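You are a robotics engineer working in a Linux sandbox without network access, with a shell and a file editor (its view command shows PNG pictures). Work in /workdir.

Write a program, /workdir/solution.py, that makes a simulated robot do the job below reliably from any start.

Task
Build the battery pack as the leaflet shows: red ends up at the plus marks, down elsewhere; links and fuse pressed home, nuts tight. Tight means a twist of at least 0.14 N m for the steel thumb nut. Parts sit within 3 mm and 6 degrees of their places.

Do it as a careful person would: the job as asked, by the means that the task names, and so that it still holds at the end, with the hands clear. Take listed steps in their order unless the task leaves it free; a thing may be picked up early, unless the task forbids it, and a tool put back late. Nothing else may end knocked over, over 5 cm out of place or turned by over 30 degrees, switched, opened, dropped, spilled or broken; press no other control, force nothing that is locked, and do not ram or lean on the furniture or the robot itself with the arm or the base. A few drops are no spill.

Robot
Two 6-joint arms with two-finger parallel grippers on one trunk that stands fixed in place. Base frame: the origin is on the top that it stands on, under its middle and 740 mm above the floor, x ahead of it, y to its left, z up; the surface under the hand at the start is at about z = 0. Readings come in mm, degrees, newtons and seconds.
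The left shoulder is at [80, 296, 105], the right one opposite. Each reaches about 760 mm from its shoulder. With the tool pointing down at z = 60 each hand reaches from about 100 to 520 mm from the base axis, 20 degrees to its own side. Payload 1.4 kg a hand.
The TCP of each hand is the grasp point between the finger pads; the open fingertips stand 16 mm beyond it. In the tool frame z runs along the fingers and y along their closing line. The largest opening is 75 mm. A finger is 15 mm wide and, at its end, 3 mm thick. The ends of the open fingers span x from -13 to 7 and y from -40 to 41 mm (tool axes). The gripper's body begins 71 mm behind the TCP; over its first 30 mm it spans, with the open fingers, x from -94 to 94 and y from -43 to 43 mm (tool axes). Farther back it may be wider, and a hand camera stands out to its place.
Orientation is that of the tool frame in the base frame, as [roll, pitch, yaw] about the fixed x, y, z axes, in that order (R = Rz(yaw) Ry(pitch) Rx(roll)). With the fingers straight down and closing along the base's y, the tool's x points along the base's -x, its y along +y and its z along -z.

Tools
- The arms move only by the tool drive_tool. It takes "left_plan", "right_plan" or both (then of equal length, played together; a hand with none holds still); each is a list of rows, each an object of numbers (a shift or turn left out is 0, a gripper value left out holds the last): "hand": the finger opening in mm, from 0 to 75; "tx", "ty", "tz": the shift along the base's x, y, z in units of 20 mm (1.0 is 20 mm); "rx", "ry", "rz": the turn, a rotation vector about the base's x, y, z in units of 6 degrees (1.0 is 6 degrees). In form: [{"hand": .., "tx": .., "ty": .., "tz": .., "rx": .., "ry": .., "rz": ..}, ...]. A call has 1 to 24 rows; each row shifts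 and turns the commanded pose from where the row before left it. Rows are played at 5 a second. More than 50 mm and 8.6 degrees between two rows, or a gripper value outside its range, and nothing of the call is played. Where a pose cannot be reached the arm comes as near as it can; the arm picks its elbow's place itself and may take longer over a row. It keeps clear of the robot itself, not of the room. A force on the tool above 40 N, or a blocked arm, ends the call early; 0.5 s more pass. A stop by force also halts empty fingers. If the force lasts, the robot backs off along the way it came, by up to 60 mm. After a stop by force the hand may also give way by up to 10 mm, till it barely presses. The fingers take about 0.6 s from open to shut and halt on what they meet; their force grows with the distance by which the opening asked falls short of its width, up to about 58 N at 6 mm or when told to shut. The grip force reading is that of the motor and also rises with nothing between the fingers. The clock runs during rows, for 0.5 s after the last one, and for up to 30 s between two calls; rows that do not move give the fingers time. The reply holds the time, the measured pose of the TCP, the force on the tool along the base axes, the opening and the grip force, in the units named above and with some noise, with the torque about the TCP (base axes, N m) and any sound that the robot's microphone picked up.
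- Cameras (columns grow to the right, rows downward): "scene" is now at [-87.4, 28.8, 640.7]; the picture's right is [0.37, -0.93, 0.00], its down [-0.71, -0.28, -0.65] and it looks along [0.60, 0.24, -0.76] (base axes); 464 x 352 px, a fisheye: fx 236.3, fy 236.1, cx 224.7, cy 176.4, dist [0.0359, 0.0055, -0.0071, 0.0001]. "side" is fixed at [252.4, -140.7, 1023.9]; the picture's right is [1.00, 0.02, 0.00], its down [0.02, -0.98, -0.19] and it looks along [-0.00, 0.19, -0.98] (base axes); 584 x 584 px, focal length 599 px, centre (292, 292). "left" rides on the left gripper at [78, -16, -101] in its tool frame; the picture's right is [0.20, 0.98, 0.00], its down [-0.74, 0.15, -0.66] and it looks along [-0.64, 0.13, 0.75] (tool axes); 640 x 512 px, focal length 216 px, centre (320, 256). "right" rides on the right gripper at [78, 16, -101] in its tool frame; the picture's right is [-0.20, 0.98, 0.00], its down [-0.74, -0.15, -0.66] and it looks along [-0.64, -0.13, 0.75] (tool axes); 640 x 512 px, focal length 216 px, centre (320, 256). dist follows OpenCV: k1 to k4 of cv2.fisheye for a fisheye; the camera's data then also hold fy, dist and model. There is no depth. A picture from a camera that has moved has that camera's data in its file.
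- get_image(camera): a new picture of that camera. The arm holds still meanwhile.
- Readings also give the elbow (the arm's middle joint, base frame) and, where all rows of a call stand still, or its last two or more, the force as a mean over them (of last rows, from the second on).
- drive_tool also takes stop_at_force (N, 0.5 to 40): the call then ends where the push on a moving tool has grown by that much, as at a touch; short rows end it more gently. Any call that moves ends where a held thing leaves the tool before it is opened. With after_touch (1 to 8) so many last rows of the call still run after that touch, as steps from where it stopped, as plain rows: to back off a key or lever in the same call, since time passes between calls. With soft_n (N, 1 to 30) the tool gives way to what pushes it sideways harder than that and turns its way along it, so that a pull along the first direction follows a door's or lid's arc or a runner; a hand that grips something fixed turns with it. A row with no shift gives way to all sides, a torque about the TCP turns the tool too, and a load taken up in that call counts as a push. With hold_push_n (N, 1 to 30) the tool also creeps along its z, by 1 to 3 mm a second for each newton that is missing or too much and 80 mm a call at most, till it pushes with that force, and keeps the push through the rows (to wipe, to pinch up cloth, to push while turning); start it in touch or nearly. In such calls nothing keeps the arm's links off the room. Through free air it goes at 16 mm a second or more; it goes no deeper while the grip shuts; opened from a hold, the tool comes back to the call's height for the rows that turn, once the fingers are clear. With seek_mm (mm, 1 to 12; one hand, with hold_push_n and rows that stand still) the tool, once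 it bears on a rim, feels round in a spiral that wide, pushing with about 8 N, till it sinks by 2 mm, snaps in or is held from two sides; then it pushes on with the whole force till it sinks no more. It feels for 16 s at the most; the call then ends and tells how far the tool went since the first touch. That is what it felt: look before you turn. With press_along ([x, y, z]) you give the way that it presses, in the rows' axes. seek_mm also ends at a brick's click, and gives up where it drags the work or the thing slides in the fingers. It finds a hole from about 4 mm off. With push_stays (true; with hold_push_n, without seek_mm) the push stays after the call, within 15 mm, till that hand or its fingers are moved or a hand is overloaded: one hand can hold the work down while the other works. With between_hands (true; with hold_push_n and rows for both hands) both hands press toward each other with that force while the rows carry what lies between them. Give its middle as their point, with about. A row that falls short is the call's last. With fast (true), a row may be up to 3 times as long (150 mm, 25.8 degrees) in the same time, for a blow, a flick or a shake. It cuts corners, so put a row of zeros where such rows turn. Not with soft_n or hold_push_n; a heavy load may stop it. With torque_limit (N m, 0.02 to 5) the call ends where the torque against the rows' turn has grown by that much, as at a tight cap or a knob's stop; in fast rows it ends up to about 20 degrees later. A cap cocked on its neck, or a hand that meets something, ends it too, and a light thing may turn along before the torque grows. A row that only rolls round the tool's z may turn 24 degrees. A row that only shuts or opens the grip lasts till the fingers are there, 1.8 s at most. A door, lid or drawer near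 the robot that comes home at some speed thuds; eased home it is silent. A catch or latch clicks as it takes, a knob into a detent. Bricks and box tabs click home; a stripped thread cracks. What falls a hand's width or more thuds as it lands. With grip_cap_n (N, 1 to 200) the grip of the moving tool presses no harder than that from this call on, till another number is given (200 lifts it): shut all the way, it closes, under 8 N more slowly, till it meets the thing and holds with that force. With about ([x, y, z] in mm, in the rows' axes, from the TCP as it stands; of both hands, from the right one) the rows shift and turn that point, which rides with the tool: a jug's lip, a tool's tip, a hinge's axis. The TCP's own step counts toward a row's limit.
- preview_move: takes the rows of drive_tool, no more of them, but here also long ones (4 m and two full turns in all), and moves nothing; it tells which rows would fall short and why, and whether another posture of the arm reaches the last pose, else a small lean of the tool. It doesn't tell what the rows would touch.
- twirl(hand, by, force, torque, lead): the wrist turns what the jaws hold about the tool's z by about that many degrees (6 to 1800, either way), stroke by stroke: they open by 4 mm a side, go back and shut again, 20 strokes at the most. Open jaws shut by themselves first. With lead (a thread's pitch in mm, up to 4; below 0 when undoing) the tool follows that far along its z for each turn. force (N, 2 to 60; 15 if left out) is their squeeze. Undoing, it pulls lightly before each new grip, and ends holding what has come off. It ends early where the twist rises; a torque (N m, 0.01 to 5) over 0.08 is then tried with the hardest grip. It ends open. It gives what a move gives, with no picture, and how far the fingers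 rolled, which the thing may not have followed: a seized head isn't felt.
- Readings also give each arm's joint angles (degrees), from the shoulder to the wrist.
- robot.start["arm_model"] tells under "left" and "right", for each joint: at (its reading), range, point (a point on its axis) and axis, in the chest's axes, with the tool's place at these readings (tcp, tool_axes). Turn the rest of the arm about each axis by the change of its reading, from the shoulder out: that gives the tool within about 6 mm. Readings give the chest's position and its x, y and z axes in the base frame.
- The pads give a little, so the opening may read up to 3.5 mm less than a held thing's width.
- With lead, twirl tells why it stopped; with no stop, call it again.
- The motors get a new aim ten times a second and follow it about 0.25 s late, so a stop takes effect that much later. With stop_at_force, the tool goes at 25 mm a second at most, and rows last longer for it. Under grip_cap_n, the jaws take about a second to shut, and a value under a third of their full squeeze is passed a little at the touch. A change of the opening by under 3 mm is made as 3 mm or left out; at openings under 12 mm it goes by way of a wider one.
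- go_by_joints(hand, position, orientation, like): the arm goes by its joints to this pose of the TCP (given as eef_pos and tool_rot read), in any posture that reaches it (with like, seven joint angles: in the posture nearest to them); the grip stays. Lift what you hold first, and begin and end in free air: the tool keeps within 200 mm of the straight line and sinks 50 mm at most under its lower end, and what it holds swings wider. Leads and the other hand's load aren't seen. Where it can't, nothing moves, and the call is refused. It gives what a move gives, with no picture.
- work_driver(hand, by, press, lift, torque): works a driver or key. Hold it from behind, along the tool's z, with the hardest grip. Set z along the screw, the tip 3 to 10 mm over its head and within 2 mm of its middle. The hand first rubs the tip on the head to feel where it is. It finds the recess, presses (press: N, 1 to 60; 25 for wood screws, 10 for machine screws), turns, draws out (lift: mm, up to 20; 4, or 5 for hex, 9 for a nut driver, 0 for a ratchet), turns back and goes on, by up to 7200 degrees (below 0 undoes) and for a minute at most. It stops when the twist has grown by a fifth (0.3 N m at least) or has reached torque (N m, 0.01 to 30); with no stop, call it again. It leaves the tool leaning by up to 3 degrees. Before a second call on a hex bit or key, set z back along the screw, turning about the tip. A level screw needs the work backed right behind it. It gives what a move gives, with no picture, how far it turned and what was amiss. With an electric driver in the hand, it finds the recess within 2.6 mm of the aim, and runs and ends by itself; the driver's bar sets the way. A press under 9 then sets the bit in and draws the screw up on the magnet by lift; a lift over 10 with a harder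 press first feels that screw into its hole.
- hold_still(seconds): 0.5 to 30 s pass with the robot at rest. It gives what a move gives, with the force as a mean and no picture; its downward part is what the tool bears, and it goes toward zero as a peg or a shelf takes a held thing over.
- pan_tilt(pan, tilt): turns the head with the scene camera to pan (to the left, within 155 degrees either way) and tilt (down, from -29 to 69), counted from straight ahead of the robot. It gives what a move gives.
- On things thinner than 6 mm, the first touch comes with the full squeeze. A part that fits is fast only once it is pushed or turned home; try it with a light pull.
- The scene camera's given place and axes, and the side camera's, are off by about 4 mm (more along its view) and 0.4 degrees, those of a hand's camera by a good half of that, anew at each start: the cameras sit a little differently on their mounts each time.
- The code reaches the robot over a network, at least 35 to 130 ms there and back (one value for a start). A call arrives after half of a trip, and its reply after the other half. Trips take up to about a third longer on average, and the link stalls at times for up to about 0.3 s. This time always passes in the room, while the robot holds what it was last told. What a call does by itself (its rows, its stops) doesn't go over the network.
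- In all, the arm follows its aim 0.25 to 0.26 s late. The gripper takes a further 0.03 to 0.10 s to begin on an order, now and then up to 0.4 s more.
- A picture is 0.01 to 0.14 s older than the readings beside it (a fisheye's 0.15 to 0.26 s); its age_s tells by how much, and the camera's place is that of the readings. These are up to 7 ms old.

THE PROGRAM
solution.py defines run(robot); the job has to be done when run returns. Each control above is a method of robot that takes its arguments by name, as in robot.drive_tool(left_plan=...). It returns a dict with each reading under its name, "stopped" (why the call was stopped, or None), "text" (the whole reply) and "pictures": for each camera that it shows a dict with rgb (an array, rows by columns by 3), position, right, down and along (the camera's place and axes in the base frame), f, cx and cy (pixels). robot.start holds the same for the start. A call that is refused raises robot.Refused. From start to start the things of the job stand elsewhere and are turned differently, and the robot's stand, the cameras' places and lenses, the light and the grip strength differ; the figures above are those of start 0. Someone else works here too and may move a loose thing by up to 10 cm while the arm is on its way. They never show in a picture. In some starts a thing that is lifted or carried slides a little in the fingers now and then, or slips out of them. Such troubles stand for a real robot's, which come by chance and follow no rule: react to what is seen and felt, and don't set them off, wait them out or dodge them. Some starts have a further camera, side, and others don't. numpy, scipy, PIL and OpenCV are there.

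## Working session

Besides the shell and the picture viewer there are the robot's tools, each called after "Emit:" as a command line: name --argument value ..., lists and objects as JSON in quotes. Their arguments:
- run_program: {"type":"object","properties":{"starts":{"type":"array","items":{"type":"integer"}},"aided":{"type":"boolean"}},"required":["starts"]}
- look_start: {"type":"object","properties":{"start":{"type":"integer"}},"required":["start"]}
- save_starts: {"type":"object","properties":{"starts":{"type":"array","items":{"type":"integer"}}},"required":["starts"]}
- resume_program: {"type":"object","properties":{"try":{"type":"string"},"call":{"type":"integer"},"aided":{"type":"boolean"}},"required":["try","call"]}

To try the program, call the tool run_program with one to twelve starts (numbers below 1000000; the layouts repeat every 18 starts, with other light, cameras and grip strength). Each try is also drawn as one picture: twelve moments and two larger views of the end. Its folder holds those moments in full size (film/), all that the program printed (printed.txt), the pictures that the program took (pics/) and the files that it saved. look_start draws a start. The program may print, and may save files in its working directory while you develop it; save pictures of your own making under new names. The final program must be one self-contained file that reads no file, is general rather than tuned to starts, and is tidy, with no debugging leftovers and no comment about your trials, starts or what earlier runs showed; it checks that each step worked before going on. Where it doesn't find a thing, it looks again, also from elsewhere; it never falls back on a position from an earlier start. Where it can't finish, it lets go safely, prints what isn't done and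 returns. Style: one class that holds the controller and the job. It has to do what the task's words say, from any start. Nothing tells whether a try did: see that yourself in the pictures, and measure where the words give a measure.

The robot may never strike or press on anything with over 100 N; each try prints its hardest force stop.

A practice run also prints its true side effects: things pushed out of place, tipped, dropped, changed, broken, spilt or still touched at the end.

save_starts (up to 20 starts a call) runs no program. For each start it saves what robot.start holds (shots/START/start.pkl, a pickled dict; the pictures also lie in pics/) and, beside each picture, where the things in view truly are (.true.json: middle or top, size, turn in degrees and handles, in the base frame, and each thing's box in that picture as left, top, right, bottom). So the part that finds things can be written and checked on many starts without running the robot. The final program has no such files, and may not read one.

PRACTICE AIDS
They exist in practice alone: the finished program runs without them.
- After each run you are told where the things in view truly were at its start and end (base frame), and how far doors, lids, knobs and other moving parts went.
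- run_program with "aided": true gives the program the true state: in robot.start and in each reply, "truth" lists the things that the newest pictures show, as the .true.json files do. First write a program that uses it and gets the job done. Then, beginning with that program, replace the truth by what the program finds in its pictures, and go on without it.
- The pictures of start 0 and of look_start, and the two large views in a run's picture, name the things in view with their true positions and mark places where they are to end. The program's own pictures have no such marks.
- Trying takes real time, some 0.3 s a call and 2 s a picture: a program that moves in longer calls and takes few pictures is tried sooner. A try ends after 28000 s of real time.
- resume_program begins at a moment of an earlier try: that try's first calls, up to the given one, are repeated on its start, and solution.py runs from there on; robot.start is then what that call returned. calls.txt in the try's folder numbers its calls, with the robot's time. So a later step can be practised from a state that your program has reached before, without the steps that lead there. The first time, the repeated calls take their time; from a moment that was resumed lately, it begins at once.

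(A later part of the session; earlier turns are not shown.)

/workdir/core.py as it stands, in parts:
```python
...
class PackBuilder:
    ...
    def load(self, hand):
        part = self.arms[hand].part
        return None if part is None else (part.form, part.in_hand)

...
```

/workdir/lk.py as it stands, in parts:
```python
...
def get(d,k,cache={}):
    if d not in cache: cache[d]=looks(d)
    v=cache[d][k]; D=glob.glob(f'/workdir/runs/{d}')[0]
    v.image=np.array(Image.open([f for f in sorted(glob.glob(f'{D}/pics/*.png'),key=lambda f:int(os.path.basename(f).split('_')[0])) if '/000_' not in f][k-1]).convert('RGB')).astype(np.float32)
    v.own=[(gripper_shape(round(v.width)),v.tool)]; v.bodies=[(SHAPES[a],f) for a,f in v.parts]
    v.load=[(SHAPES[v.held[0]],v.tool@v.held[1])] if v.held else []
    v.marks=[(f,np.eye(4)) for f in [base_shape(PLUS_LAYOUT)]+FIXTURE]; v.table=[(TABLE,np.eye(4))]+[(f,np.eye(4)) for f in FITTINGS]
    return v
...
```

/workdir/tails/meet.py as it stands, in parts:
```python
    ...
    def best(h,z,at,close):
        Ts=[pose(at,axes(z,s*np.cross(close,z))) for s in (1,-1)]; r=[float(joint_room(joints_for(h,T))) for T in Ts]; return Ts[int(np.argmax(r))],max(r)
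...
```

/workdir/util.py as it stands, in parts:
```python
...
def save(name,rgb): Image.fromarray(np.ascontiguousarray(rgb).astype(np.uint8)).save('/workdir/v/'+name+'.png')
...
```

Emit:
run_program --starts '[180,181,182,183,184,185,186,187,188,189,190,191]'

```text
start 180: the program ran to its end; ended at 2063 s after 1470 calls; force stops 0; side effects: none; picture: runs/041_start180/film.png
truly, at the start (base frame, mm): light blue lithium cell middle [248.0, 354.0, 9.0], turned 0.0 degrees; light blue lithium cell middle [297.0, 353.0, 9.0], turned 0.0 degrees; light blue lithium cell middle [205.0, 243.0, 33.0], turned 61.0 degrees; light blue lithium cell middle [243.0, 194.0, 43.0], turned -179.0 degrees; light blue lithium cell middle [452.0, 193.0, 43.0], turned 124.0 degrees; light blue lithium cell middle [402.0, 182.0, 43.0], turned 166.0 degrees; light blue lithium cell middle [469.0, 86.0, 33.0], turned 169.0 degrees; light blue lithium cell middle [404.0, 223.0, 43.0], turned -90.0 degrees; white cell holder middle [253.0, 40.0, 22.0], turned -90.0 degrees; black spacer middle [472.0, -139.0, 7.0], turned 28.0 degrees; black spacer middle [454.0, -166.0, 17.0], turned -126.0 degrees; protection board middle [426.0, -39.0, 23.0], turned 93.0 degrees; orange link middle [320.0, -187.0, 17.0], turned 177.0 degrees; orange link middle [365.0, -279.0, 7.0], turned 170.0 degrees; orange link middle [78.0, -96.0, 7.0], turned -86.0 degrees; orange link middle [126.0, -213.0, 7.0], turned 177.0 degrees
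truly, at the end (base frame, mm): light blue lithium cell middle [363.0, 26.0, 50.0], turned -28.0 degrees; light blue lithium cell middle [327.0, -3.0, 50.0], turned 168.0 degrees; light blue lithium cell middle [327.0, 53.0, 50.0], turned -15.0 degrees; light blue lithium cell middle [327.0, 82.0, 50.0], turned 167.0 degrees; light blue lithium cell middle [363.0, -2.0, 50.0], turned 107.0 degrees; light blue lithium cell middle [363.0, 54.0, 50.0], turned 136.0 degrees; light blue lithium cell middle [364.0, 82.0, 50.0], turned -142.0 degrees; light blue lithium cell middle [327.0, 25.0, 50.0], turned -123.0 degrees; white cell holder middle [345.0, 40.0, 78.0], turned -90.0 degrees; black spacer middle [346.0, 112.0, 89.0], turned 105.0 degrees; black spacer middle [345.0, -32.0, 89.0], turned -94.0 degrees; protection board middle [346.0, 39.0, 103.0], turned -91.0 degrees; orange link middle [345.0, 54.0, 84.0], turned -90.0 degrees; orange link middle [345.0, 82.0, 84.0], turned -90.0 degrees; orange link middle [345.0, 26.0, 84.0], turned -90.0 degrees; orange link middle [345.0, -2.0, 84.0], turned -90.0 degrees
Trying anew: the fuse does not sit in its place.
The battery pack is built.

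start 181: the program ran to its end; ended at 2003 s after 1353 calls; force stops 0; side effects: none; picture: runs/041_start181/film.png
truly, at the start (base frame, mm): light blue lithium cell middle [274.0, 126.0, 43.0], turned 48.0 degrees; light blue lithium cell middle [416.0, 225.0, 33.0], turned 57.0 degrees; light blue lithium cell middle [244.0, 277.0, 33.0], turned 98.0 degrees; light blue lithium cell middle [235.0, 143.0, 43.0], turned -4.0 degrees; light blue lithium cell middle [308.0, 217.0, 43.0], turned -90.0 degrees; light blue lithium cell middle [421.0, 112.0, 33.0], turned -39.0 degrees; light blue lithium cell middle [382.0, 131.0, 43.0], turned 67.0 degrees; light blue lithium cell middle [364.0, 95.0, 43.0], turned -178.0 degrees; white cell holder middle [203.0, -10.0, 22.0], turned -90.0 degrees; black spacer middle [364.0, -185.0, 17.0], turned -90.0 degrees; black spacer middle [327.0, -210.0, 17.0], turned -135.0 degrees; protection board middle [375.0, -10.0, 25.0], turned -90.0 degrees; orange link middle [155.0, -148.0, 13.0], turned -180.0 degrees; orange link middle [338.0, -300.0, 12.0], turned -110.0 degrees; orange link middle [276.0, -323.0, 7.0], turned -56.0 degrees; orange link middle [145.0, -258.0, 12.0], turned -177.0 degrees
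truly, at the end (base frame, mm): light blue lithium cell middle [312.0, 5.0, 50.0], turned 48.0 degrees; light blue lithium cell middle [312.0, -23.0, 50.0], turned 19.0 degrees; light blue lithium cell middle [276.0, -51.0, 50.0], turned 171.0 degrees; light blue lithium cell middle [312.0, -51.0, 50.0], turned -34.0 degrees; light blue lithium cell middle [276.0, 33.0, 50.0], turned -150.0 degrees; light blue lithium cell middle [276.0, 5.0, 50.0], turned 99.0 degrees; light blue lithium cell middle [276.0, -23.0, 50.0], turned 37.0 degrees; light blue lithium cell middle [312.0, 32.0, 50.0], turned -12.0 degrees; white cell holder middle [294.0, -9.0, 78.0], turned -90.0 degrees; black spacer middle [295.0, 63.0, 89.0], turned -44.0 degrees; black spacer middle [294.0, -81.0, 89.0], turned -103.0 degrees; protection board middle [294.0, -9.0, 103.0], turned -90.0 degrees; orange link middle [294.0, -23.0, 84.0], turned -90.0 degrees; orange link middle [294.0, 5.0, 84.0], turned -90.0 degrees; orange link middle [294.0, 33.0, 84.0], turned -90.0 degrees; orange link middle [294.0, -51.0, 84.0], turned 90.0 degrees
Trying anew: the link was left as it hung.
The battery pack is built.

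start 182: the program ran to its end; ended at 2322 s after 1500 calls; force stops 0; side effects: none; picture: runs/041_start182/film.png
truly, at the start (base frame, mm): light blue lithium cell middle [157.0, 216.0, 33.0], turned -172.0 degrees; light blue lithium cell middle [324.0, 229.0, 33.0], turned -121.0 degrees; light blue lithium cell middle [168.0, 168.0, 43.0], turned 29.0 degrees; light blue lithium cell middle [174.0, 82.0, 43.0], turned 89.0 degrees; light blue lithium cell middle [431.0, 139.0, 33.0], turned -92.0 degrees; light blue lithium cell middle [321.0, 72.0, 43.0], turned 80.0 degrees; light blue lithium cell middle [388.0, 151.0, 43.0], turned 17.0 degrees; light blue lithium cell middle [428.0, 102.0, 33.0], turned -71.0 degrees; white cell holder middle [203.0, -60.0, 22.0], turned -90.0 degrees; black spacer middle [433.0, -19.0, 7.0], turned -38.0 degrees; black spacer middle [366.0, 50.0, 17.0], turned -167.0 degrees; protection board middle [375.0, -60.0, 25.0], turned -90.0 degrees; orange link middle [66.0, -164.0, 7.0], turned 28.0 degrees; orange link middle [334.0, -383.0, 7.0], turned 177.0 degrees; orange link middle [239.0, -188.0, 17.0], turned -24.0 degrees; steel thumb nut middle [332.0, -260.0, 17.0], turned 150.0 degrees
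truly, at the end (base frame, mm): light blue lithium cell middle [278.0, -45.0, 50.0], turned 7.0 degrees; light blue lithium cell middle [277.0, -101.0, 50.0], turned -44.0 degrees; light blue lithium cell middle [312.0, -102.0, 50.0], turned -3.0 degrees; light blue lithium cell middle [277.0, -73.0, 50.0], turned 57.0 degrees; light blue lithium cell middle [314.0, -18.0, 50.0], turned 166.0 degrees; light blue lithium cell middle [313.0, -46.0, 50.0], turned 60.0 degrees; light blue lithium cell middle [278.0, -17.0, 50.0], turned -29.0 degrees; light blue lithium cell middle [313.0, -74.0, 50.0], turned 96.0 degrees; white cell holder middle [295.0, -60.0, 78.0], turned -90.0 degrees; black spacer middle [295.0, -132.0, 89.0], turned -88.0 degrees; black spacer middle [296.0, 12.0, 89.0], turned -167.0 degrees; protection board middle [295.0, -59.0, 103.0], turned -90.0 degrees; orange link middle [295.0, -74.0, 84.0], turned 90.0 degrees; orange link middle [296.0, -18.0, 84.0], turned -91.0 degrees; orange link middle [295.0, -46.0, 84.0], turned -90.0 degrees; orange link middle [295.0, -102.0, 84.0], turned 90.0 degrees
Trying anew: no clear way for the left hand.
Trying anew: the cell is not in the left hand.
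Trying anew: the nut is not seen as it was thought to lie.
Trying anew: the right hand missed the fuse.
The battery pack is built.

start 183: the program ran to its end; ended at 2247 s after 1534 calls; force stops 0; side effects: none; picture: runs/041_start183/film.png
truly, at the start (base frame, mm): light blue lithium cell middle [224.0, 8.0, 43.0], turned -4.0 degrees; light blue lithium cell middle [312.0, 23.0, 43.0], turned 38.0 degrees; light blue lithium cell middle [222.0, 91.0, 43.0], turned -134.0 degrees; light blue lithium cell middle [241.0, -27.0, 43.0], turned 45.0 degrees; light blue lithium cell middle [358.0, 67.0, 43.0], turned -90.0 degrees; light blue lithium cell middle [333.0, -46.0, 43.0], turned 89.0 degrees; light blue lithium cell middle [367.0, -40.0, 43.0], turned 41.0 degrees; light blue lithium cell middle [443.0, 2.0, 43.0], turned -172.0 degrees; white cell holder middle [253.0, -160.0, 22.0], turned -90.0 degrees; black spacer middle [468.0, -295.0, 7.0], turned -77.0 degrees; black spacer middle [387.0, -373.0, 17.0], turned 79.0 degrees; protection board middle [460.0, -117.0, 16.0], turned -89.0 degrees; orange link middle [287.0, -299.0, 17.0], turned -51.0 degrees; orange link middle [338.0, -440.0, 7.0], turned -93.0 degrees; orange link middle [149.0, -334.0, 7.0], turned 148.0 degrees; orange link middle [217.0, -532.0, 7.0], turned -130.0 degrees
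truly, at the end (base frame, mm): light blue lithium cell middle [327.0, -117.0, 50.0], turned -19.0 degrees; light blue lithium cell middle [363.0, -117.0, 50.0], turned 23.0 degrees; light blue lithium cell middle [327.0, -201.0, 50.0], turned 119.0 degrees; light blue lithium cell middle [326.0, -173.0, 50.0], turned 30.0 degrees; light blue lithium cell middle [327.0, -145.0, 50.0], turned -75.0 degrees; light blue lithium cell middle [362.0, -145.0, 50.0], turned 104.0 degrees; light blue lithium cell middle [362.0, -201.0, 50.0], turned 25.0 degrees; light blue lithium cell middle [362.0, -173.0, 50.0], turned -54.0 degrees; white cell holder middle [345.0, -159.0, 78.0], turned -90.0 degrees; black spacer middle [345.0, -231.0, 89.0], turned 107.0 degrees; protection board middle [345.0, -159.0, 103.0], turned -90.0 degrees; orange link middle [345.0, -173.0, 84.0], turned 90.0 degrees; orange link middle [345.0, -117.0, 84.0], turned 90.0 degrees; orange link middle [345.0, -145.0, 84.0], turned 90.0 degrees; orange link middle [345.0, -201.0, 84.0], turned 90.0 degrees; steel thumb nut middle [345.0, -87.0, 105.0], turned 134.0 degrees
Trying anew: the link is not seen as it was thought to lie.
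Trying anew: a nut had to be looked for again.
The battery pack is built.

start 184: the program ran to its end; ended at 1951 s after 1328 calls; force stops 0; side effects: none; picture: runs/041_start184/film.png
truly, at the start (base frame, mm): light blue lithium cell middle [227.0, 229.0, 43.0], turned 35.0 degrees; light blue lithium cell middle [175.0, 186.0, 9.0], turned -90.0 degrees; light blue lithium cell middle [201.0, 297.0, 9.0], turned 23.0 degrees; light blue lithium cell middle [358.0, 255.0, 43.0], turned 172.0 degrees; light blue lithium cell middle [469.0, 177.0, 33.0], turned -169.0 degrees; light blue lithium cell middle [427.0, 123.0, 43.0], turned -159.0 degrees; light blue lithium cell middle [448.0, -123.0, 43.0], turned -46.0 degrees; light blue lithium cell middle [478.0, 124.0, 33.0], turned 174.0 degrees; white cell holder middle [253.0, -10.0, 22.0], turned -90.0 degrees; black spacer middle [476.0, 34.0, 7.0], turned -177.0 degrees; black spacer middle [453.0, -228.0, 17.0], turned 126.0 degrees; protection board middle [425.0, -10.0, 25.0], turned -90.0 degrees; orange link middle [194.0, -186.0, 12.0], turned 180.0 degrees; orange link middle [343.0, -302.0, 9.0], turned -75.0 degrees; orange link middle [318.0, -205.0, 17.0], turned -174.0 degrees; orange link middle [200.0, -269.0, 12.0], turned 180.0 degrees
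truly, at the end (base frame, mm): light blue lithium cell middle [363.0, -52.0, 50.0], turned -26.0 degrees; light blue lithium cell middle [327.0, 5.0, 50.0], turned -11.0 degrees; light blue lithium cell middle [364.0, 32.0, 50.0], turned 137.0 degrees; light blue lithium cell middle [327.0, -51.0, 50.0], turned 126.0 degrees; light blue lithium cell middle [328.0, 33.0, 50.0], turned 160.0 degrees; light blue lithium cell middle [363.0, 4.0, 50.0], turned -175.0 degrees; light blue lithium cell middle [327.0, -23.0, 50.0], turned -32.0 degrees; light blue lithium cell middle [363.0, -23.0, 50.0], turned 170.0 degrees; white cell holder middle [345.0, -9.0, 78.0], turned -91.0 degrees; black spacer middle [346.0, 63.0, 89.0], turned -154.0 degrees; black spacer middle [345.0, -81.0, 89.0], turned 155.0 degrees; protection board middle [345.0, -10.0, 103.0], turned -91.0 degrees; orange link middle [345.0, -23.0, 84.0], turned 89.0 degrees; orange link middle [345.0, 33.0, 84.0], turned -90.0 degrees; orange link middle [345.0, 5.0, 84.0], turned -91.0 degrees; orange link middle [344.0, -51.0, 84.0], turned 89.0 degrees
Trying anew: the nut is not seen as it was thought to lie.
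The battery pack is built.

start 185: the program ran to its end; ended at 1922 s after 1403 calls; force stops 0; side effects: none; picture: runs/041_start185/film.png
truly, at the start (base frame, mm): light blue lithium cell middle [238.0, 202.0, 43.0], turned 165.0 degrees; light blue lithium cell middle [185.0, 241.0, 43.0], turned -123.0 degrees; light blue lithium cell middle [151.0, 290.0, 33.0], turned 13.0 degrees; light blue lithium cell middle [374.0, 376.0, 33.0], turned -177.0 degrees; light blue lithium cell middle [283.0, 201.0, 43.0], turned -141.0 degrees; light blue lithium cell middle [429.0, 291.0, 33.0], turned -80.0 degrees; light blue lithium cell middle [359.0, 203.0, 43.0], turned -174.0 degrees; light blue lithium cell middle [416.0, 211.0, 33.0], turned 120.0 degrees; white cell holder middle [203.0, 90.0, 22.0], turned -90.0 degrees; black spacer middle [380.0, -38.0, 17.0], turned 179.0 degrees; black spacer middle [380.0, -121.0, 17.0], turned 62.0 degrees; protection board middle [375.0, 90.0, 25.0], turned -90.0 degrees; orange link middle [352.0, -252.0, 7.0], turned -10.0 degrees; orange link middle [68.0, -86.0, 7.0], turned -114.0 degrees; orange link middle [185.0, -73.0, 17.0], turned -69.0 degrees; orange link middle [246.0, -200.0, 9.0], turned -105.0 degrees
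truly, at the end (base frame, mm): light blue lithium cell middle [312.0, 103.0, 50.0], turned 121.0 degrees; light blue lithium cell middle [277.0, 103.0, 50.0], turned 138.0 degrees; light blue lithium cell middle [313.0, 131.0, 50.0], turned 80.0 degrees; light blue lithium cell middle [276.0, 48.0, 50.0], turned -94.0 degrees; light blue lithium cell middle [277.0, 131.0, 50.0], turned 172.0 degrees; light blue lithium cell middle [313.0, 75.0, 50.0], turned 66.0 degrees; light blue lithium cell middle [276.0, 75.0, 50.0], turned 155.0 degrees; light blue lithium cell middle [312.0, 47.0, 50.0], turned 85.0 degrees; white cell holder middle [295.0, 89.0, 78.0], turned -90.0 degrees; black spacer middle [295.0, 161.0, 89.0], turned 162.0 degrees; black spacer middle [295.0, 17.0, 89.0], turned 93.0 degrees; protection board middle [295.0, 89.0, 103.0], turned -90.0 degrees; orange link middle [295.0, 75.0, 84.0], turned 90.0 degrees; orange link middle [295.0, 103.0, 84.0], turned -90.0 degrees; orange link middle [295.0, 47.0, 84.0], turned -90.0 degrees; orange link middle [295.0, 131.0, 84.0], turned 90.0 degrees
The battery pack is built.

start 186: the program ran to its end; ended at 2357 s after 1476 calls; force stops 0; side effects: none; picture: runs/041_start186/film.png
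truly, at the start (base frame, mm): light blue lithium cell middle [262.0, 54.0, 43.0], turned 93.0 degrees; light blue lithium cell middle [232.0, 184.0, 43.0], turned 123.0 degrees; light blue lithium cell middle [346.0, 251.0, 9.0], turned 180.0 degrees; light blue lithium cell middle [173.0, 114.0, 9.0], turned 90.0 degrees; light blue lithium cell middle [445.0, 104.0, 43.0], turned -55.0 degrees; light blue lithium cell middle [454.0, 158.0, 43.0], turned 21.0 degrees; light blue lithium cell middle [357.0, 167.0, 43.0], turned -177.0 degrees; light blue lithium cell middle [494.0, 53.0, 9.0], turned 92.0 degrees; white cell holder middle [253.0, -60.0, 22.0], turned -90.0 degrees; black spacer middle [378.0, -263.0, 17.0], turned 114.0 degrees; black spacer middle [345.0, -257.0, 17.0], turned 88.0 degrees; protection board middle [465.0, -138.0, 14.0], turned -94.0 degrees; orange link middle [354.0, -323.0, 17.0], turned -86.0 degrees; orange link middle [225.0, -197.0, 17.0], turned 172.0 degrees; orange link middle [283.0, -182.0, 17.0], turned -94.0 degrees; orange link middle [169.0, -331.0, 7.0], turned 13.0 degrees
truly, at the end (base frame, mm): light blue lithium cell middle [327.0, -73.0, 50.0], turned 78.0 degrees; light blue lithium cell middle [363.0, -101.0, 50.0], turned 91.0 degrees; light blue lithium cell middle [327.0, -101.0, 50.0], turned -110.0 degrees; light blue lithium cell middle [327.0, -45.0, 50.0], turned 161.0 degrees; light blue lithium cell middle [363.0, -45.0, 50.0], turned -71.0 degrees; light blue lithium cell middle [363.0, -18.0, 50.0], turned 68.0 degrees; light blue lithium cell middle [327.0, -17.0, 50.0], turned -177.0 degrees; light blue lithium cell middle [363.0, -74.0, 50.0], turned 11.0 degrees; white cell holder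 middle [345.0, -59.0, 78.0], turned -90.0 degrees; black spacer middle [346.0, 13.0, 89.0], turned 152.0 degrees; black spacer middle [345.0, -131.0, 89.0], turned 103.0 degrees; protection board middle [346.0, -59.0, 103.0], turned -90.0 degrees; orange link middle [345.0, -17.0, 84.0], turned -90.0 degrees; orange link middle [345.0, -45.0, 84.0], turned -90.0 degrees; orange link middle [345.0, -73.0, 84.0], turned 90.0 degrees; orange link middle [345.0, -101.0, 84.0], turned 90.0 degrees
Trying anew: no way to handle the board.
Trying anew: the right hand missed the board.
Trying anew: the board had to be pushed out of its spot.
Trying anew: the nut is not seen as it was thought to lie.
The battery pack is built.

start 187: the program ran to its end; ended at 2022 s after 1332 calls; force stops 0; side effects: none; picture: runs/041_start187/film.png
truly, at the start (base frame, mm): light blue lithium cell middle [286.0, 180.0, 33.0], turned -74.0 degrees; light blue lithium cell middle [266.0, 10.0, 43.0], turned 2.0 degrees; light blue lithium cell middle [172.0, 28.0, 43.0], turned -132.0 degrees; light blue lithium cell middle [222.0, 15.0, 43.0], turned -90.0 degrees; light blue lithium cell middle [308.0, 117.0, 43.0], turned -90.0 degrees; light blue lithium cell middle [400.0, 120.0, 43.0], turned 99.0 degrees; light blue lithium cell middle [396.0, 35.0, 43.0], turned -169.0 degrees; light blue lithium cell middle [310.0, 39.0, 43.0], turned -10.0 degrees; white cell holder middle [203.0, -110.0, 22.0], turned -90.0 degrees; black spacer middle [417.0, -310.0, 7.0], turned -151.0 degrees; black spacer middle [426.0, -125.0, 7.0], turned 38.0 degrees; protection board middle [375.0, -110.0, 25.0], turned -90.0 degrees; orange link middle [333.0, -353.0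, 17.0], turned 22.0 degrees; orange link middle [238.0, -303.0, 17.0], turned -95.0 degrees; orange link middle [271.0, -429.0, 7.0], turned 168.0 degrees; orange link middle [178.0, -400.0, 7.0], turned -86.0 degrees
truly, at the end (base frame, mm): light blue lithium cell middle [276.0, -151.0, 50.0], turned 120.0 degrees; light blue lithium cell middle [277.0, -67.0, 50.0], turned 1.0 degrees; light blue lithium cell middle [277.0, -123.0, 50.0], turned -177.0 degrees; light blue lithium cell middle [312.0, -151.0, 50.0], turned -120.0 degrees; light blue lithium cell middle [313.0, -68.0, 50.0], turned 15.0 degrees; light blue lithium cell middle [277.0, -95.0, 50.0], turned -25.0 degrees; light blue lithium cell middle [313.0, -124.0, 50.0], turned -75.0 degrees; light blue lithium cell middle [313.0, -96.0, 50.0], turned -28.0 degrees; white cell holder middle [295.0, -109.0, 78.0], turned -91.0 degrees; black spacer middle [296.0, -37.0, 89.0], turned -106.0 degrees; black spacer middle [294.0, -182.0, 89.0], turned 7.0 degrees; protection board middle [295.0, -109.0, 103.0], turned -91.0 degrees; orange link middle [294.0, -151.0, 84.0], turned 89.0 degrees; orange link middle [295.0, -95.0, 84.0], turned 89.0 degrees; orange link middle [295.0, -67.0, 84.0], turned -91.0 degrees; orange link middle [295.0, -123.0, 84.0], turned 89.0 degrees
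Trying anew: the cell is not in the left hand.
Trying anew: no way to handle the fuse.
Trying anew: the fuse had to be pushed out of its spot.
The battery pack is built.

start 188: the program ran to its end; ended at 2022 s after 1422 calls; force stops 0; side effects: none; picture: runs/041_start188/film.png
truly, at the start (base frame, mm): light blue lithium cell middle [213.0, 421.0, 33.0], turned 126.0 degrees; light blue lithium cell middle [254.0, 397.0, 43.0], turned -60.0 degrees; light blue lithium cell middle [298.0, 454.0, 9.0], turned -1.0 degrees; light blue lithium cell middle [372.0, 402.0, 43.0], turned -137.0 degrees; light blue lithium cell middle [407.0, 290.0, 43.0], turned 2.0 degrees; light blue lithium cell middle [448.0, 308.0, 43.0], turned 157.0 degrees; light blue lithium cell middle [342.0, 276.0, 43.0], turned 173.0 degrees; light blue lithium cell middle [476.0, 231.0, 33.0], turned -107.0 degrees; white cell holder middle [253.0, 140.0, 22.0], turned -90.0 degrees; black spacer middle [387.0, -70.0, 17.0], turned -176.0 degrees; black spacer middle [464.0, -85.0, 6.0], turned -89.0 degrees; protection board middle [425.0, 140.0, 25.0], turned -90.0 degrees; orange link middle [295.0, -45.0, 17.0], turned -60.0 degrees; orange link middle [314.0, -143.0, 7.0], turned -101.0 degrees; orange link middle [136.0, -64.0, 7.0], turned 112.0 degrees; orange link middle [177.0, -148.0, 7.0], turned 151.0 degrees
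truly, at the end (base frame, mm): light blue lithium cell middle [328.0, 182.0, 50.0], turned 35.0 degrees; light blue lithium cell middle [327.0, 98.0, 50.0], turned -150.0 degrees; light blue lithium cell middle [327.0, 154.0, 50.0], turned -30.0 degrees; light blue lithium cell middle [364.0, 182.0, 50.0], turned -29.0 degrees; light blue lithium cell middle [363.0, 154.0, 50.0], turned -28.0 degrees; light blue lithium cell middle [363.0, 98.0, 50.0], turned 127.0 degrees; light blue lithium cell middle [327.0, 126.0, 50.0], turned 142.0 degrees; light blue lithium cell middle [363.0, 126.0, 50.0], turned 150.0 degrees; white cell holder middle [346.0, 140.0, 78.0], turned -91.0 degrees; black spacer middle [347.0, 212.0, 89.0], turned -146.0 degrees; black spacer middle [344.0, 68.0, 89.0], turned 63.0 degrees; protection board middle [345.0, 139.0, 103.0], turned -91.0 degrees; orange link middle [346.0, 126.0, 84.0], turned -91.0 degrees; orange link middle [345.0, 98.0, 84.0], turned -91.0 degrees; orange link middle [346.0, 182.0, 84.0], turned -91.0 degrees; orange link middle [346.0, 154.0, 84.0], turned -91.0 degrees
The battery pack is built.

start 189: the program ran to its end; ended at 1835 s after 1291 calls; force stops 0; side effects: none; picture: runs/041_start189/film.png
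truly, at the start (base frame, mm): light blue lithium cell middle [324.0, 184.0, 43.0], turned -159.0 degrees; light blue lithium cell middle [228.0, 269.0, 43.0], turned 147.0 degrees; light blue lithium cell middle [404.0, 326.0, 33.0], turned -72.0 degrees; light blue lithium cell middle [224.0, 183.0, 43.0], turned 110.0 degrees; light blue lithium cell middle [477.0, 154.0, 33.0], turned 45.0 degrees; light blue lithium cell middle [365.0, 185.0, 43.0], turned -102.0 degrees; light blue lithium cell middle [450.0, 206.0, 43.0], turned -14.0 degrees; light blue lithium cell middle [472.0, -14.0, 33.0], turned 136.0 degrees; white cell holder middle [253.0, 40.0, 22.0], turned -90.0 degrees; black spacer middle [452.0, -186.0, 17.0], turned -57.0 degrees; black spacer middle [435.0, -135.0, 17.0], turned 33.0 degrees; protection board middle [425.0, 40.0, 25.0], turned -90.0 degrees; orange link middle [109.0, -61.0, 7.0], turned -40.0 degrees; orange link middle [121.0, -148.0, 7.0], turned 116.0 degrees; orange link middle [307.0, -75.0, 17.0], turned 102.0 degrees; orange link middle [247.0, -244.0, 13.0], turned -90.0 degrees
truly, at the end (base frame, mm): light blue lithium cell middle [328.0, 83.0, 50.0], turned 157.0 degrees; light blue lithium cell middle [327.0, 55.0, 50.0], turned -119.0 degrees; light blue lithium cell middle [363.0, 26.0, 50.0], turned 146.0 degrees; light blue lithium cell middle [363.0, 55.0, 50.0], turned 80.0 degrees; light blue lithium cell middle [327.0, -1.0, 50.0], turned 47.0 degrees; light blue lithium cell middle [327.0, 27.0, 50.0], turned -129.0 degrees; light blue lithium cell middle [363.0, -2.0, 50.0], turned -30.0 degrees; light blue lithium cell middle [364.0, 82.0, 50.0], turned 133.0 degrees; white cell holder middle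 [345.0, 41.0, 78.0], turned -91.0 degrees; black spacer middle [344.0, -31.0, 89.0], turned -29.0 degrees; black spacer middle [347.0, 113.0, 89.0], turned 106.0 degrees; protection board middle [345.0, 41.0, 103.0], turned -91.0 degrees; orange link middle [345.0, 55.0, 84.0], turned -91.0 degrees; orange link middle [346.0, 83.0, 84.0], turned -91.0 degrees; orange link middle [345.0, -1.0, 84.0], turned 89.0 degrees; orange link middle [345.0, 27.0, 84.0], turned -90.0 degrees
Trying anew: the nut is not seen as it was thought to lie.
The battery pack is built.

start 190: the program ran to its end; ended at 1987 s after 1477 calls; force stops 0; side effects: none; picture: runs/041_start190/film.png
truly, at the start (base frame, mm): light blue lithium cell middle [170.0, 172.0, 9.0], turned 90.0 degrees; light blue lithium cell middle [247.0, 253.0, 9.0], turned -180.0 degrees; light blue lithium cell middle [363.0, 204.0, 43.0], turned 56.0 degrees; light blue lithium cell middle [299.0, 221.0, 33.0], turned -130.0 degrees; light blue lithium cell middle [472.0, 89.0, 33.0], turned 77.0 degrees; light blue lithium cell middle [341.0, 61.0, 43.0], turned -167.0 degrees; light blue lithium cell middle [478.0, 125.0, 33.0], turned -31.0 degrees; light blue lithium cell middle [474.0, 170.0, 33.0], turned -55.0 degrees; white cell holder middle [253.0, -60.0, 22.0], turned -90.0 degrees; black spacer middle [392.0, -205.0, 17.0], turned -138.0 degrees; black spacer middle [380.0, -282.0, 17.0], turned -34.0 degrees; protection board middle [425.0, -60.0, 25.0], turned -90.0 degrees; orange link middle [176.0, -161.0, 7.0], turned 36.0 degrees; orange link middle [295.0, -245.0, 17.0], turned 15.0 degrees; orange link middle [193.0, -217.0, 9.0], turned 166.0 degrees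; orange link middle [163.0, -303.0, 7.0], turned -162.0 degrees
truly, at the end (base frame, mm): light blue lithium cell middle [363.0, -17.0, 50.0], turned 28.0 degrees; light blue lithium cell middle [328.0, -101.0, 50.0], turned 33.0 degrees; light blue lithium cell middle [327.0, -46.0, 50.0], turned -26.0 degrees; light blue lithium cell middle [327.0, -17.0, 50.0], turned -161.0 degrees; light blue lithium cell middle [363.0, -101.0, 50.0], turned 93.0 degrees; light blue lithium cell middle [328.0, -73.0, 50.0], turned -167.0 degrees; light blue lithium cell middle [363.0, -45.0, 50.0], turned -58.0 degrees; light blue lithium cell middle [363.0, -73.0, 50.0], turned 118.0 degrees; white cell holder middle [346.0, -59.0, 78.0], turned -90.0 degrees; black spacer middle [345.0, 13.0, 89.0], turned -107.0 degrees; black spacer middle [346.0, -131.0, 89.0], turned -6.0 degrees; protection board middle [346.0, -59.0, 103.0], turned -90.0 degrees; orange link middle [346.0, -101.0, 84.0], turned 91.0 degrees; orange link middle [346.0, -17.0, 84.0], turned -90.0 degrees; orange link middle [346.0, -45.0, 84.0], turned 90.0 degrees; orange link middle [346.0, -73.0, 84.0], turned 90.0 degrees
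The battery pack is built.

start 191: the program ran to its end; ended at 2037 s after 1431 calls; force stops 0; side effects: none; picture: runs/041_start191/film.png
truly, at the start (base frame, mm): light blue lithium cell middle [426.0, 407.0, 43.0], turned -132.0 degrees; light blue lithium cell middle [467.0, 409.0, 33.0], turned -59.0 degrees; light blue lithium cell middle [301.0, 405.0, 43.0], turned 89.0 degrees; light blue lithium cell middle [423.0, 267.0, 43.0], turned -152.0 degrees; light blue lithium cell middle [471.0, 231.0, 33.0], turned 62.0 degrees; light blue lithium cell middle [470.0, 323.0, 33.0], turned -23.0 degrees; light blue lithium cell middle [363.0, 259.0, 43.0], turned 42.0 degrees; white cell holder middle [253.0, 140.0, 22.0], turned -90.0 degrees; black spacer middle [392.0, -65.0, 17.0], turned 76.0 degrees; black spacer middle [427.0, 15.0, 17.0], turned -178.0 degrees; protection board middle [425.0, 140.0, 25.0], turned -90.0 degrees; orange link middle [96.0, 33.0, 7.0], turned 84.0 degrees; orange link middle [216.0, -25.0, 17.0], turned -175.0 degrees; orange link middle [324.0, -178.0, 7.0], turned 1.0 degrees; orange link middle [93.0, -130.0, 7.0], turned 81.0 degrees; steel thumb nut middle [434.0, -37.0, 17.0], turned 60.0 degrees
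truly, at the end (base frame, mm): light blue lithium cell middle [362.0, 126.0, 50.0], turned -53.0 degrees; light blue lithium cell middle [326.0, 182.0, 50.0], turned -123.0 degrees; light blue lithium cell middle [326.0, 126.0, 50.0], turned 30.0 degrees; light blue lithium cell middle [362.0, 98.0, 50.0], turned 179.0 degrees; light blue lithium cell middle [327.0, 154.0, 50.0], turned 33.0 degrees; light blue lithium cell middle [326.0, 98.0, 50.0], turned 34.0 degrees; light blue lithium cell middle [362.0, 154.0, 50.0], turned 29.0 degrees; white cell holder middle [345.0, 140.0, 78.0], turned -90.0 degrees; black spacer middle [345.0, 67.0, 89.0], turned 77.0 degrees; black spacer middle [345.0, 211.0, 89.0], turned -180.0 degrees; protection board middle [345.0, 140.0, 103.0], turned -90.0 degrees; orange link middle [345.0, 154.0, 84.0], turned -90.0 degrees; orange link middle [345.0, 126.0, 84.0], turned -90.0 degrees; orange link middle [345.0, 182.0, 84.0], turned -90.0 degrees; orange link middle [345.0, 98.0, 84.0], turned -90.0 degrees; steel thumb nut middle [344.0, 211.0, 105.0], turned -135.0 degrees
Trying anew: the way to the nut is blocked.
Trying anew: the fuse is not seen as it was thought to lie.
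The battery pack is built.
```

```bash
cd /workdir && cp solution.py old/solution_041.py && cp -r src old/src041 && ls runs/041_start180 runs/041_start180/film && sed -n '1,3p;700,712p' runs/041_start180/calls.txt | cut -c1-330; grep -c snap runs/041_start18*/calls.txt; grep -n -i "torque" runs/041_start180/calls.txt | tail -5 | cut -c1-400
```

```text
runs/041_start180:
calls.txt
film
film.png
pics
printed.txt
solution.py

runs/041_start180/film:
00_0s.png
01_49s.png
02_98s.png
03_197s.png
04_328s.png
05_477s.png
06_732s.png
07_955s.png
08_1179s.png
09_1454s.png
10_1701s.png
11_2063s.png
1 1.4 s pan_tilt
2 1.5 s get_image
3 7.8 s drive_tool
700 974.2 s drive_tool
701 975.0 s drive_tool
702 975.9 s drive_tool
703 976.6 s drive_tool
704 976.8 s get_image
705 977.0 s get_image
706 978.2 s drive_tool
707 979.0 s drive_tool
708 979.8 s drive_tool
709 980.6 s drive_tool
710 981.4 s drive_tool
711 981.5 s get_image
712 981.7 s get_image
runs/041_start180/calls.txt:0
runs/041_start181/calls.txt:0
runs/041_start182/calls.txt:0
runs/041_start183/calls.txt:0
runs/041_start184/calls.txt:0
runs/041_start185/calls.txt:0
runs/041_start186/calls.txt:0
runs/041_start187/calls.txt:0
runs/041_start188/calls.txt:0
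runs/041_start189/calls.txt:0
```

View /workdir/runs/041_start180/film.png

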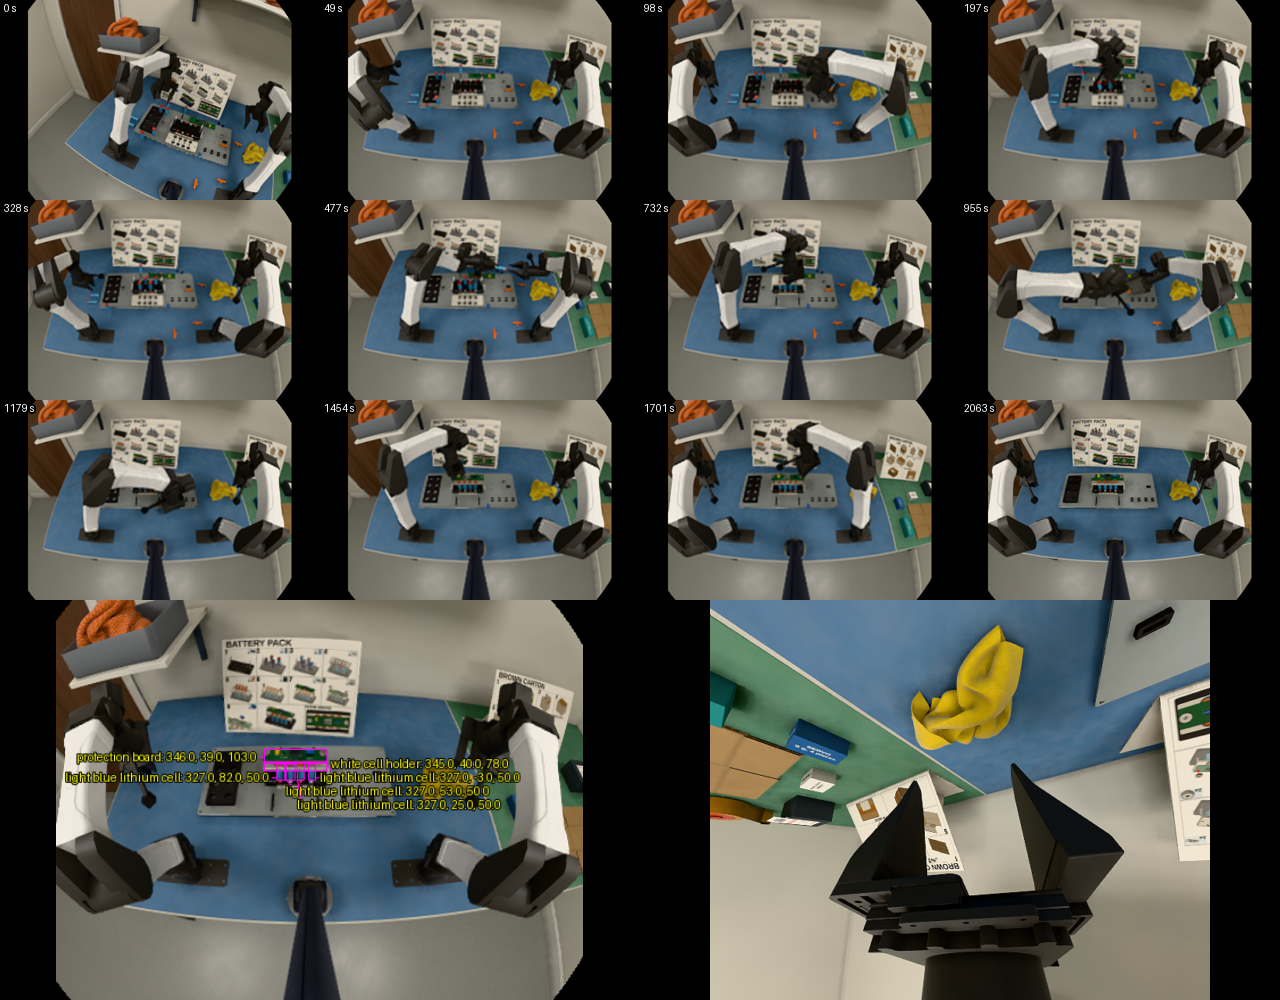

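```bash
cd /workdir && ls runs/041_start180/pics | sort -n | tail -4; cat runs/041_start180/pics/$(ls runs/041_start180/pics | sort -n | grep json | tail -1) | head -c 900; echo; ls runs/041_start180/pics | wc -l; python - <<'E'
from PIL import Image
print(Image.open('/workdir/runs/041_start180/film/11_2063s.png').size)
E
```

```text
1527_right.json
1527_right.png
1530_left.json
1530_left.png
{"position": [324.1, 111.5, 223.2], "right": [0.9756, 0.2042, -0.0807], "down": [0.1603, -0.4112, 0.8974], "along": [0.15, -0.8884, -0.4338], "f": 215.7, "cx": 320.0, "cy": 256.0, "age_s": 0.049}
840
(640, 400)
```

```bash
cd /workdir && cat > vf.py <<'E'
"""python vf.py RUN mode : check pictures of final runs"""
import sys,glob,json,os,numpy as np,cv2
from PIL import Image
B=[(345,40),(295,-10),(295,-60),(345,-160),(345,-10),(295,90),(345,-60),(295,-110),(345,140),(345,40),(345,-60),(345,140),(345,-60),(345,40),(345,140),(345,40),(345,-60),(345,40)]
def pics(d):
    fs=sorted(glob.glob(d+'/pics/*.png'),key=lambda f:int(os.path.basename(f).split('_')[0]))
    return [(f,json.load(open(f[:-4]+'.json'))) for f in fs if ('left' in f or 'right' in f) and os.path.exists(f[:-4]+'.json')]
def proj(c,p):
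    v=np.array(p)-c['position']; z=v@c['along']; return np.array([c['cx']+c['f']*(v@c['right'])/z,c['cy']+c['f']*(v@c['down'])/z]),z
def warp(f,c,p,W,H,span):
    "virtual camera at the same eye, aimed at p, pack axis horizontal"
    e=np.array(c['position']); a=np.array(p)-e; r=np.linalg.norm(a); a/=r
    x=np.array([0,-1.,0]); x-=a*(x@a); x/=np.linalg.norm(x); y=np.cross(a,x)
    u,v=np.meshgrid(np.arange(W)-W/2,np.arange(H)-H/2); k=span/W
    d=a*r+u[...,None]*k*x+v[...,None]*k*y; z=np.maximum(d@c['along'],1e-3)
    im=np.array(Image.open(f).convert('RGB'))
    return cv2.remap(im,(c['cx']+c['f']*(d@c['right'])/z).astype('f'),(c['cy']+c['f']*(d@c['down'])/z).astype('f'),cv2.INTER_CUBIC)
out=[]
for d in sorted(glob.glob(f'runs/{sys.argv[1]}_*')):
    n=int(d.split('start')[1]); b=np.r_[B[n%18],0.]; P=pics(d)
    if sys.argv[2]=='last':
        f,c=P[-1]; im=warp(f,c,b+(0,0,105),440,260,210)
    elif sys.argv[2]=='scene':
        im=np.array(Image.open(sorted(glob.glob(d+'/film/*.png'))[-1]).convert('RGB'))
        x=int(320-b[1]*0.42); im=cv2.resize(im[135:215,x-68:x+68],None,fx=3.2,fy=3.2,interpolation=cv2.INTER_CUBIC)
    else:
        # latest near view from the robot's side, and from the far side
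        s=-1 if sys.argv[2]=='near' else 1; best=None
        for i,(f,c) in enumerate(P):
            p=b+(s*18,0,45); at,z=proj(c,p); w=np.array(c['position'])-p; r=np.linalg.norm(w)
            if z>60 and 110<at[0]<530 and 50<at[1]<270 and i>len(P)*float(sys.argv[3]):
                q=s*w[0]/r-r/900
                if best is None or q>best[0]: best=(q,f,c,p)
        im=warp(best[1],best[2],best[3],440,260,230)
    im=np.ascontiguousarray((255*(im/255)**0.8).astype(np.uint8)); cv2.putText(im,str(n),(3,16),0,.6,(255,255,0),2); out.append(im)
while len(out)%3: out.append(out[0]*0)
Image.fromarray(np.vstack([np.hstack(out[i:i+3]) for i in range(0,len(out),3)])).save(f'v/{sys.argv[2]}.png')
E
python vf.py 041 last; python vf.py 041 near 0.45
```

```text
(no output)
```

View /workdir/v/last.png

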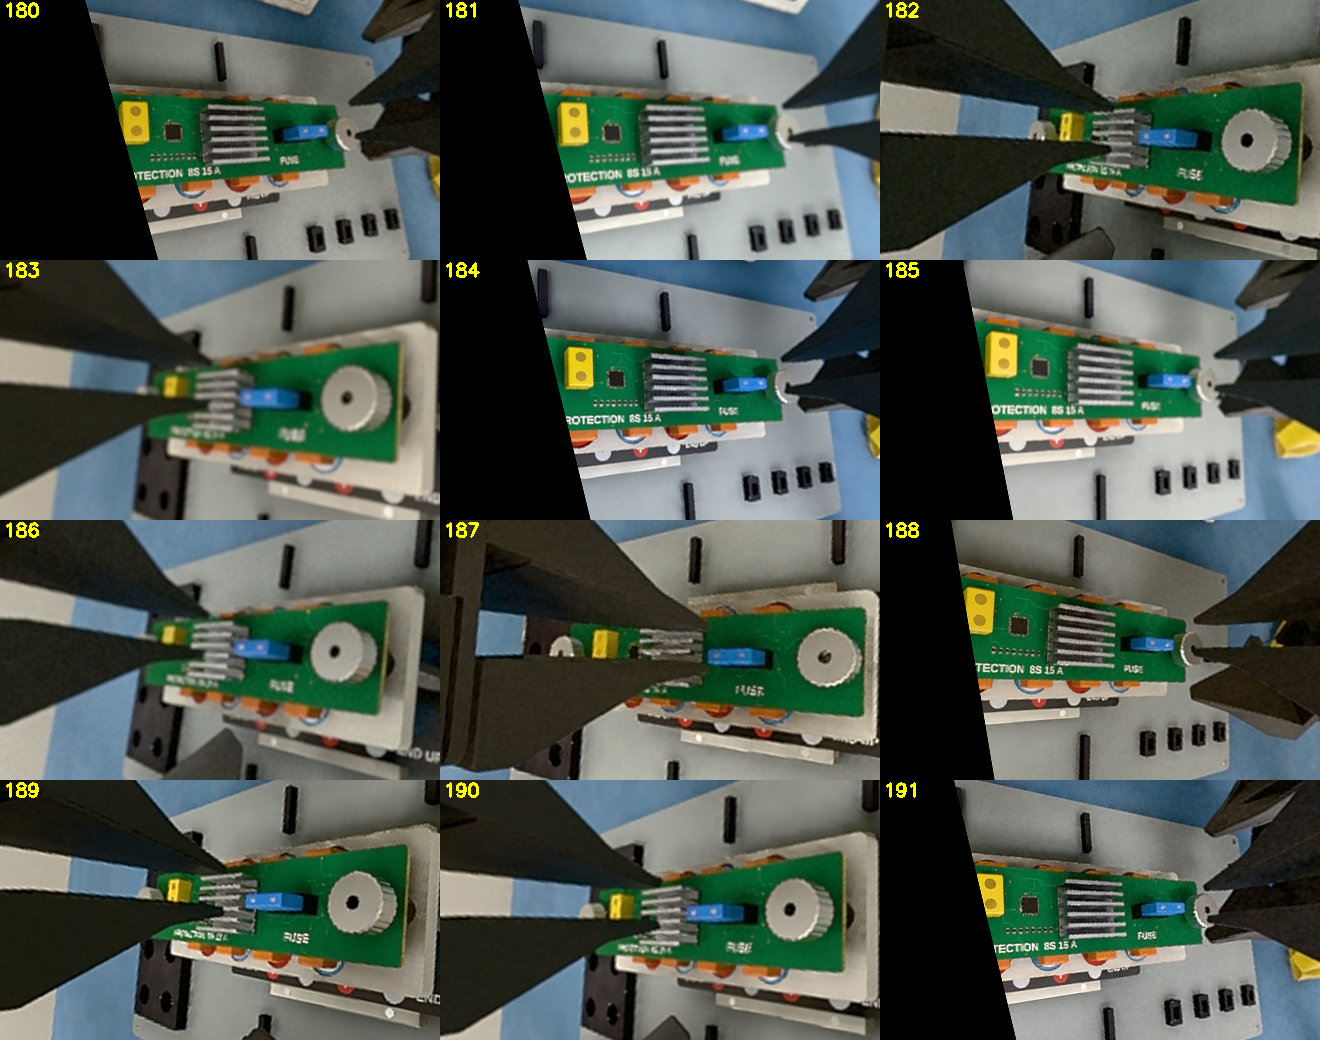

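View /workdir/v/near.png

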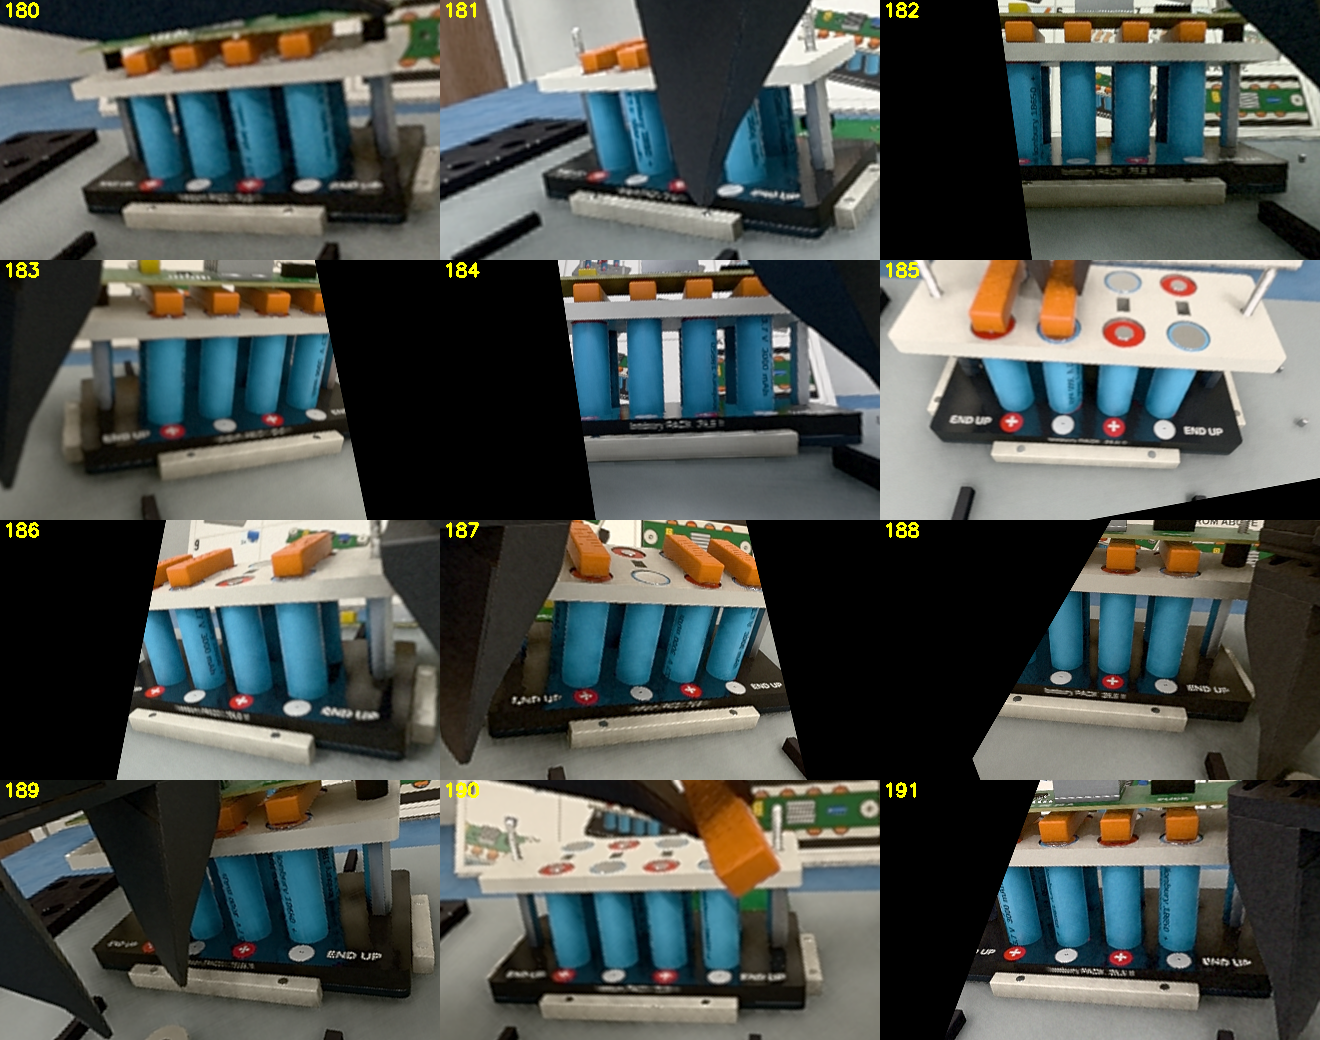

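```bash
cd /workdir && python - <<'E'
s=open('vf.py').read()
s=s.replace("""    elif sys.argv[2]=='scene':""","""    elif sys.argv[2]=='top':
        best=None; pts=[b+(x,y,82) for x in (-18,18) for y in (-56,-28,0,28,56)]
        mid=[b+(x,y,88) for x in (-9,9) for y in (-42,-14,14,42)]
        for f,c in P[int(len(P)*.25):int(len(P)*.65)]:
            at=np.array([np.r_[proj(c,p)] for p in pts+mid])
            if (at[:,2]<30).any() or (at[:,:2]<2).any() or (at[:,:2]>(637,509)).any(): continue
            im=np.array(Image.open(f).convert('RGB')).astype(float); col=im[at[:,1].astype(int),at[:,0].astype(int)]
            w=np.array(c['position'])-b-(0,0,82); r=np.linalg.norm(w)
            q=(col[:10].min(1)>110).sum()-((col[10:,0]>2.2*col[10:,2])&(col[10:,1]>1.5*col[10:,2])).sum()+w[2]/r-r/300
            if best is None or q>best[0]: best=(q,f,c)
        im=warp(best[1],best[2],b+(0,0,62),440,260,250)
    elif sys.argv[2]=='scene':""")
open('vf.py','w').write(s)
E
python vf.py 041 top; python vf.py 041 scene
```

```text
(no output)
```

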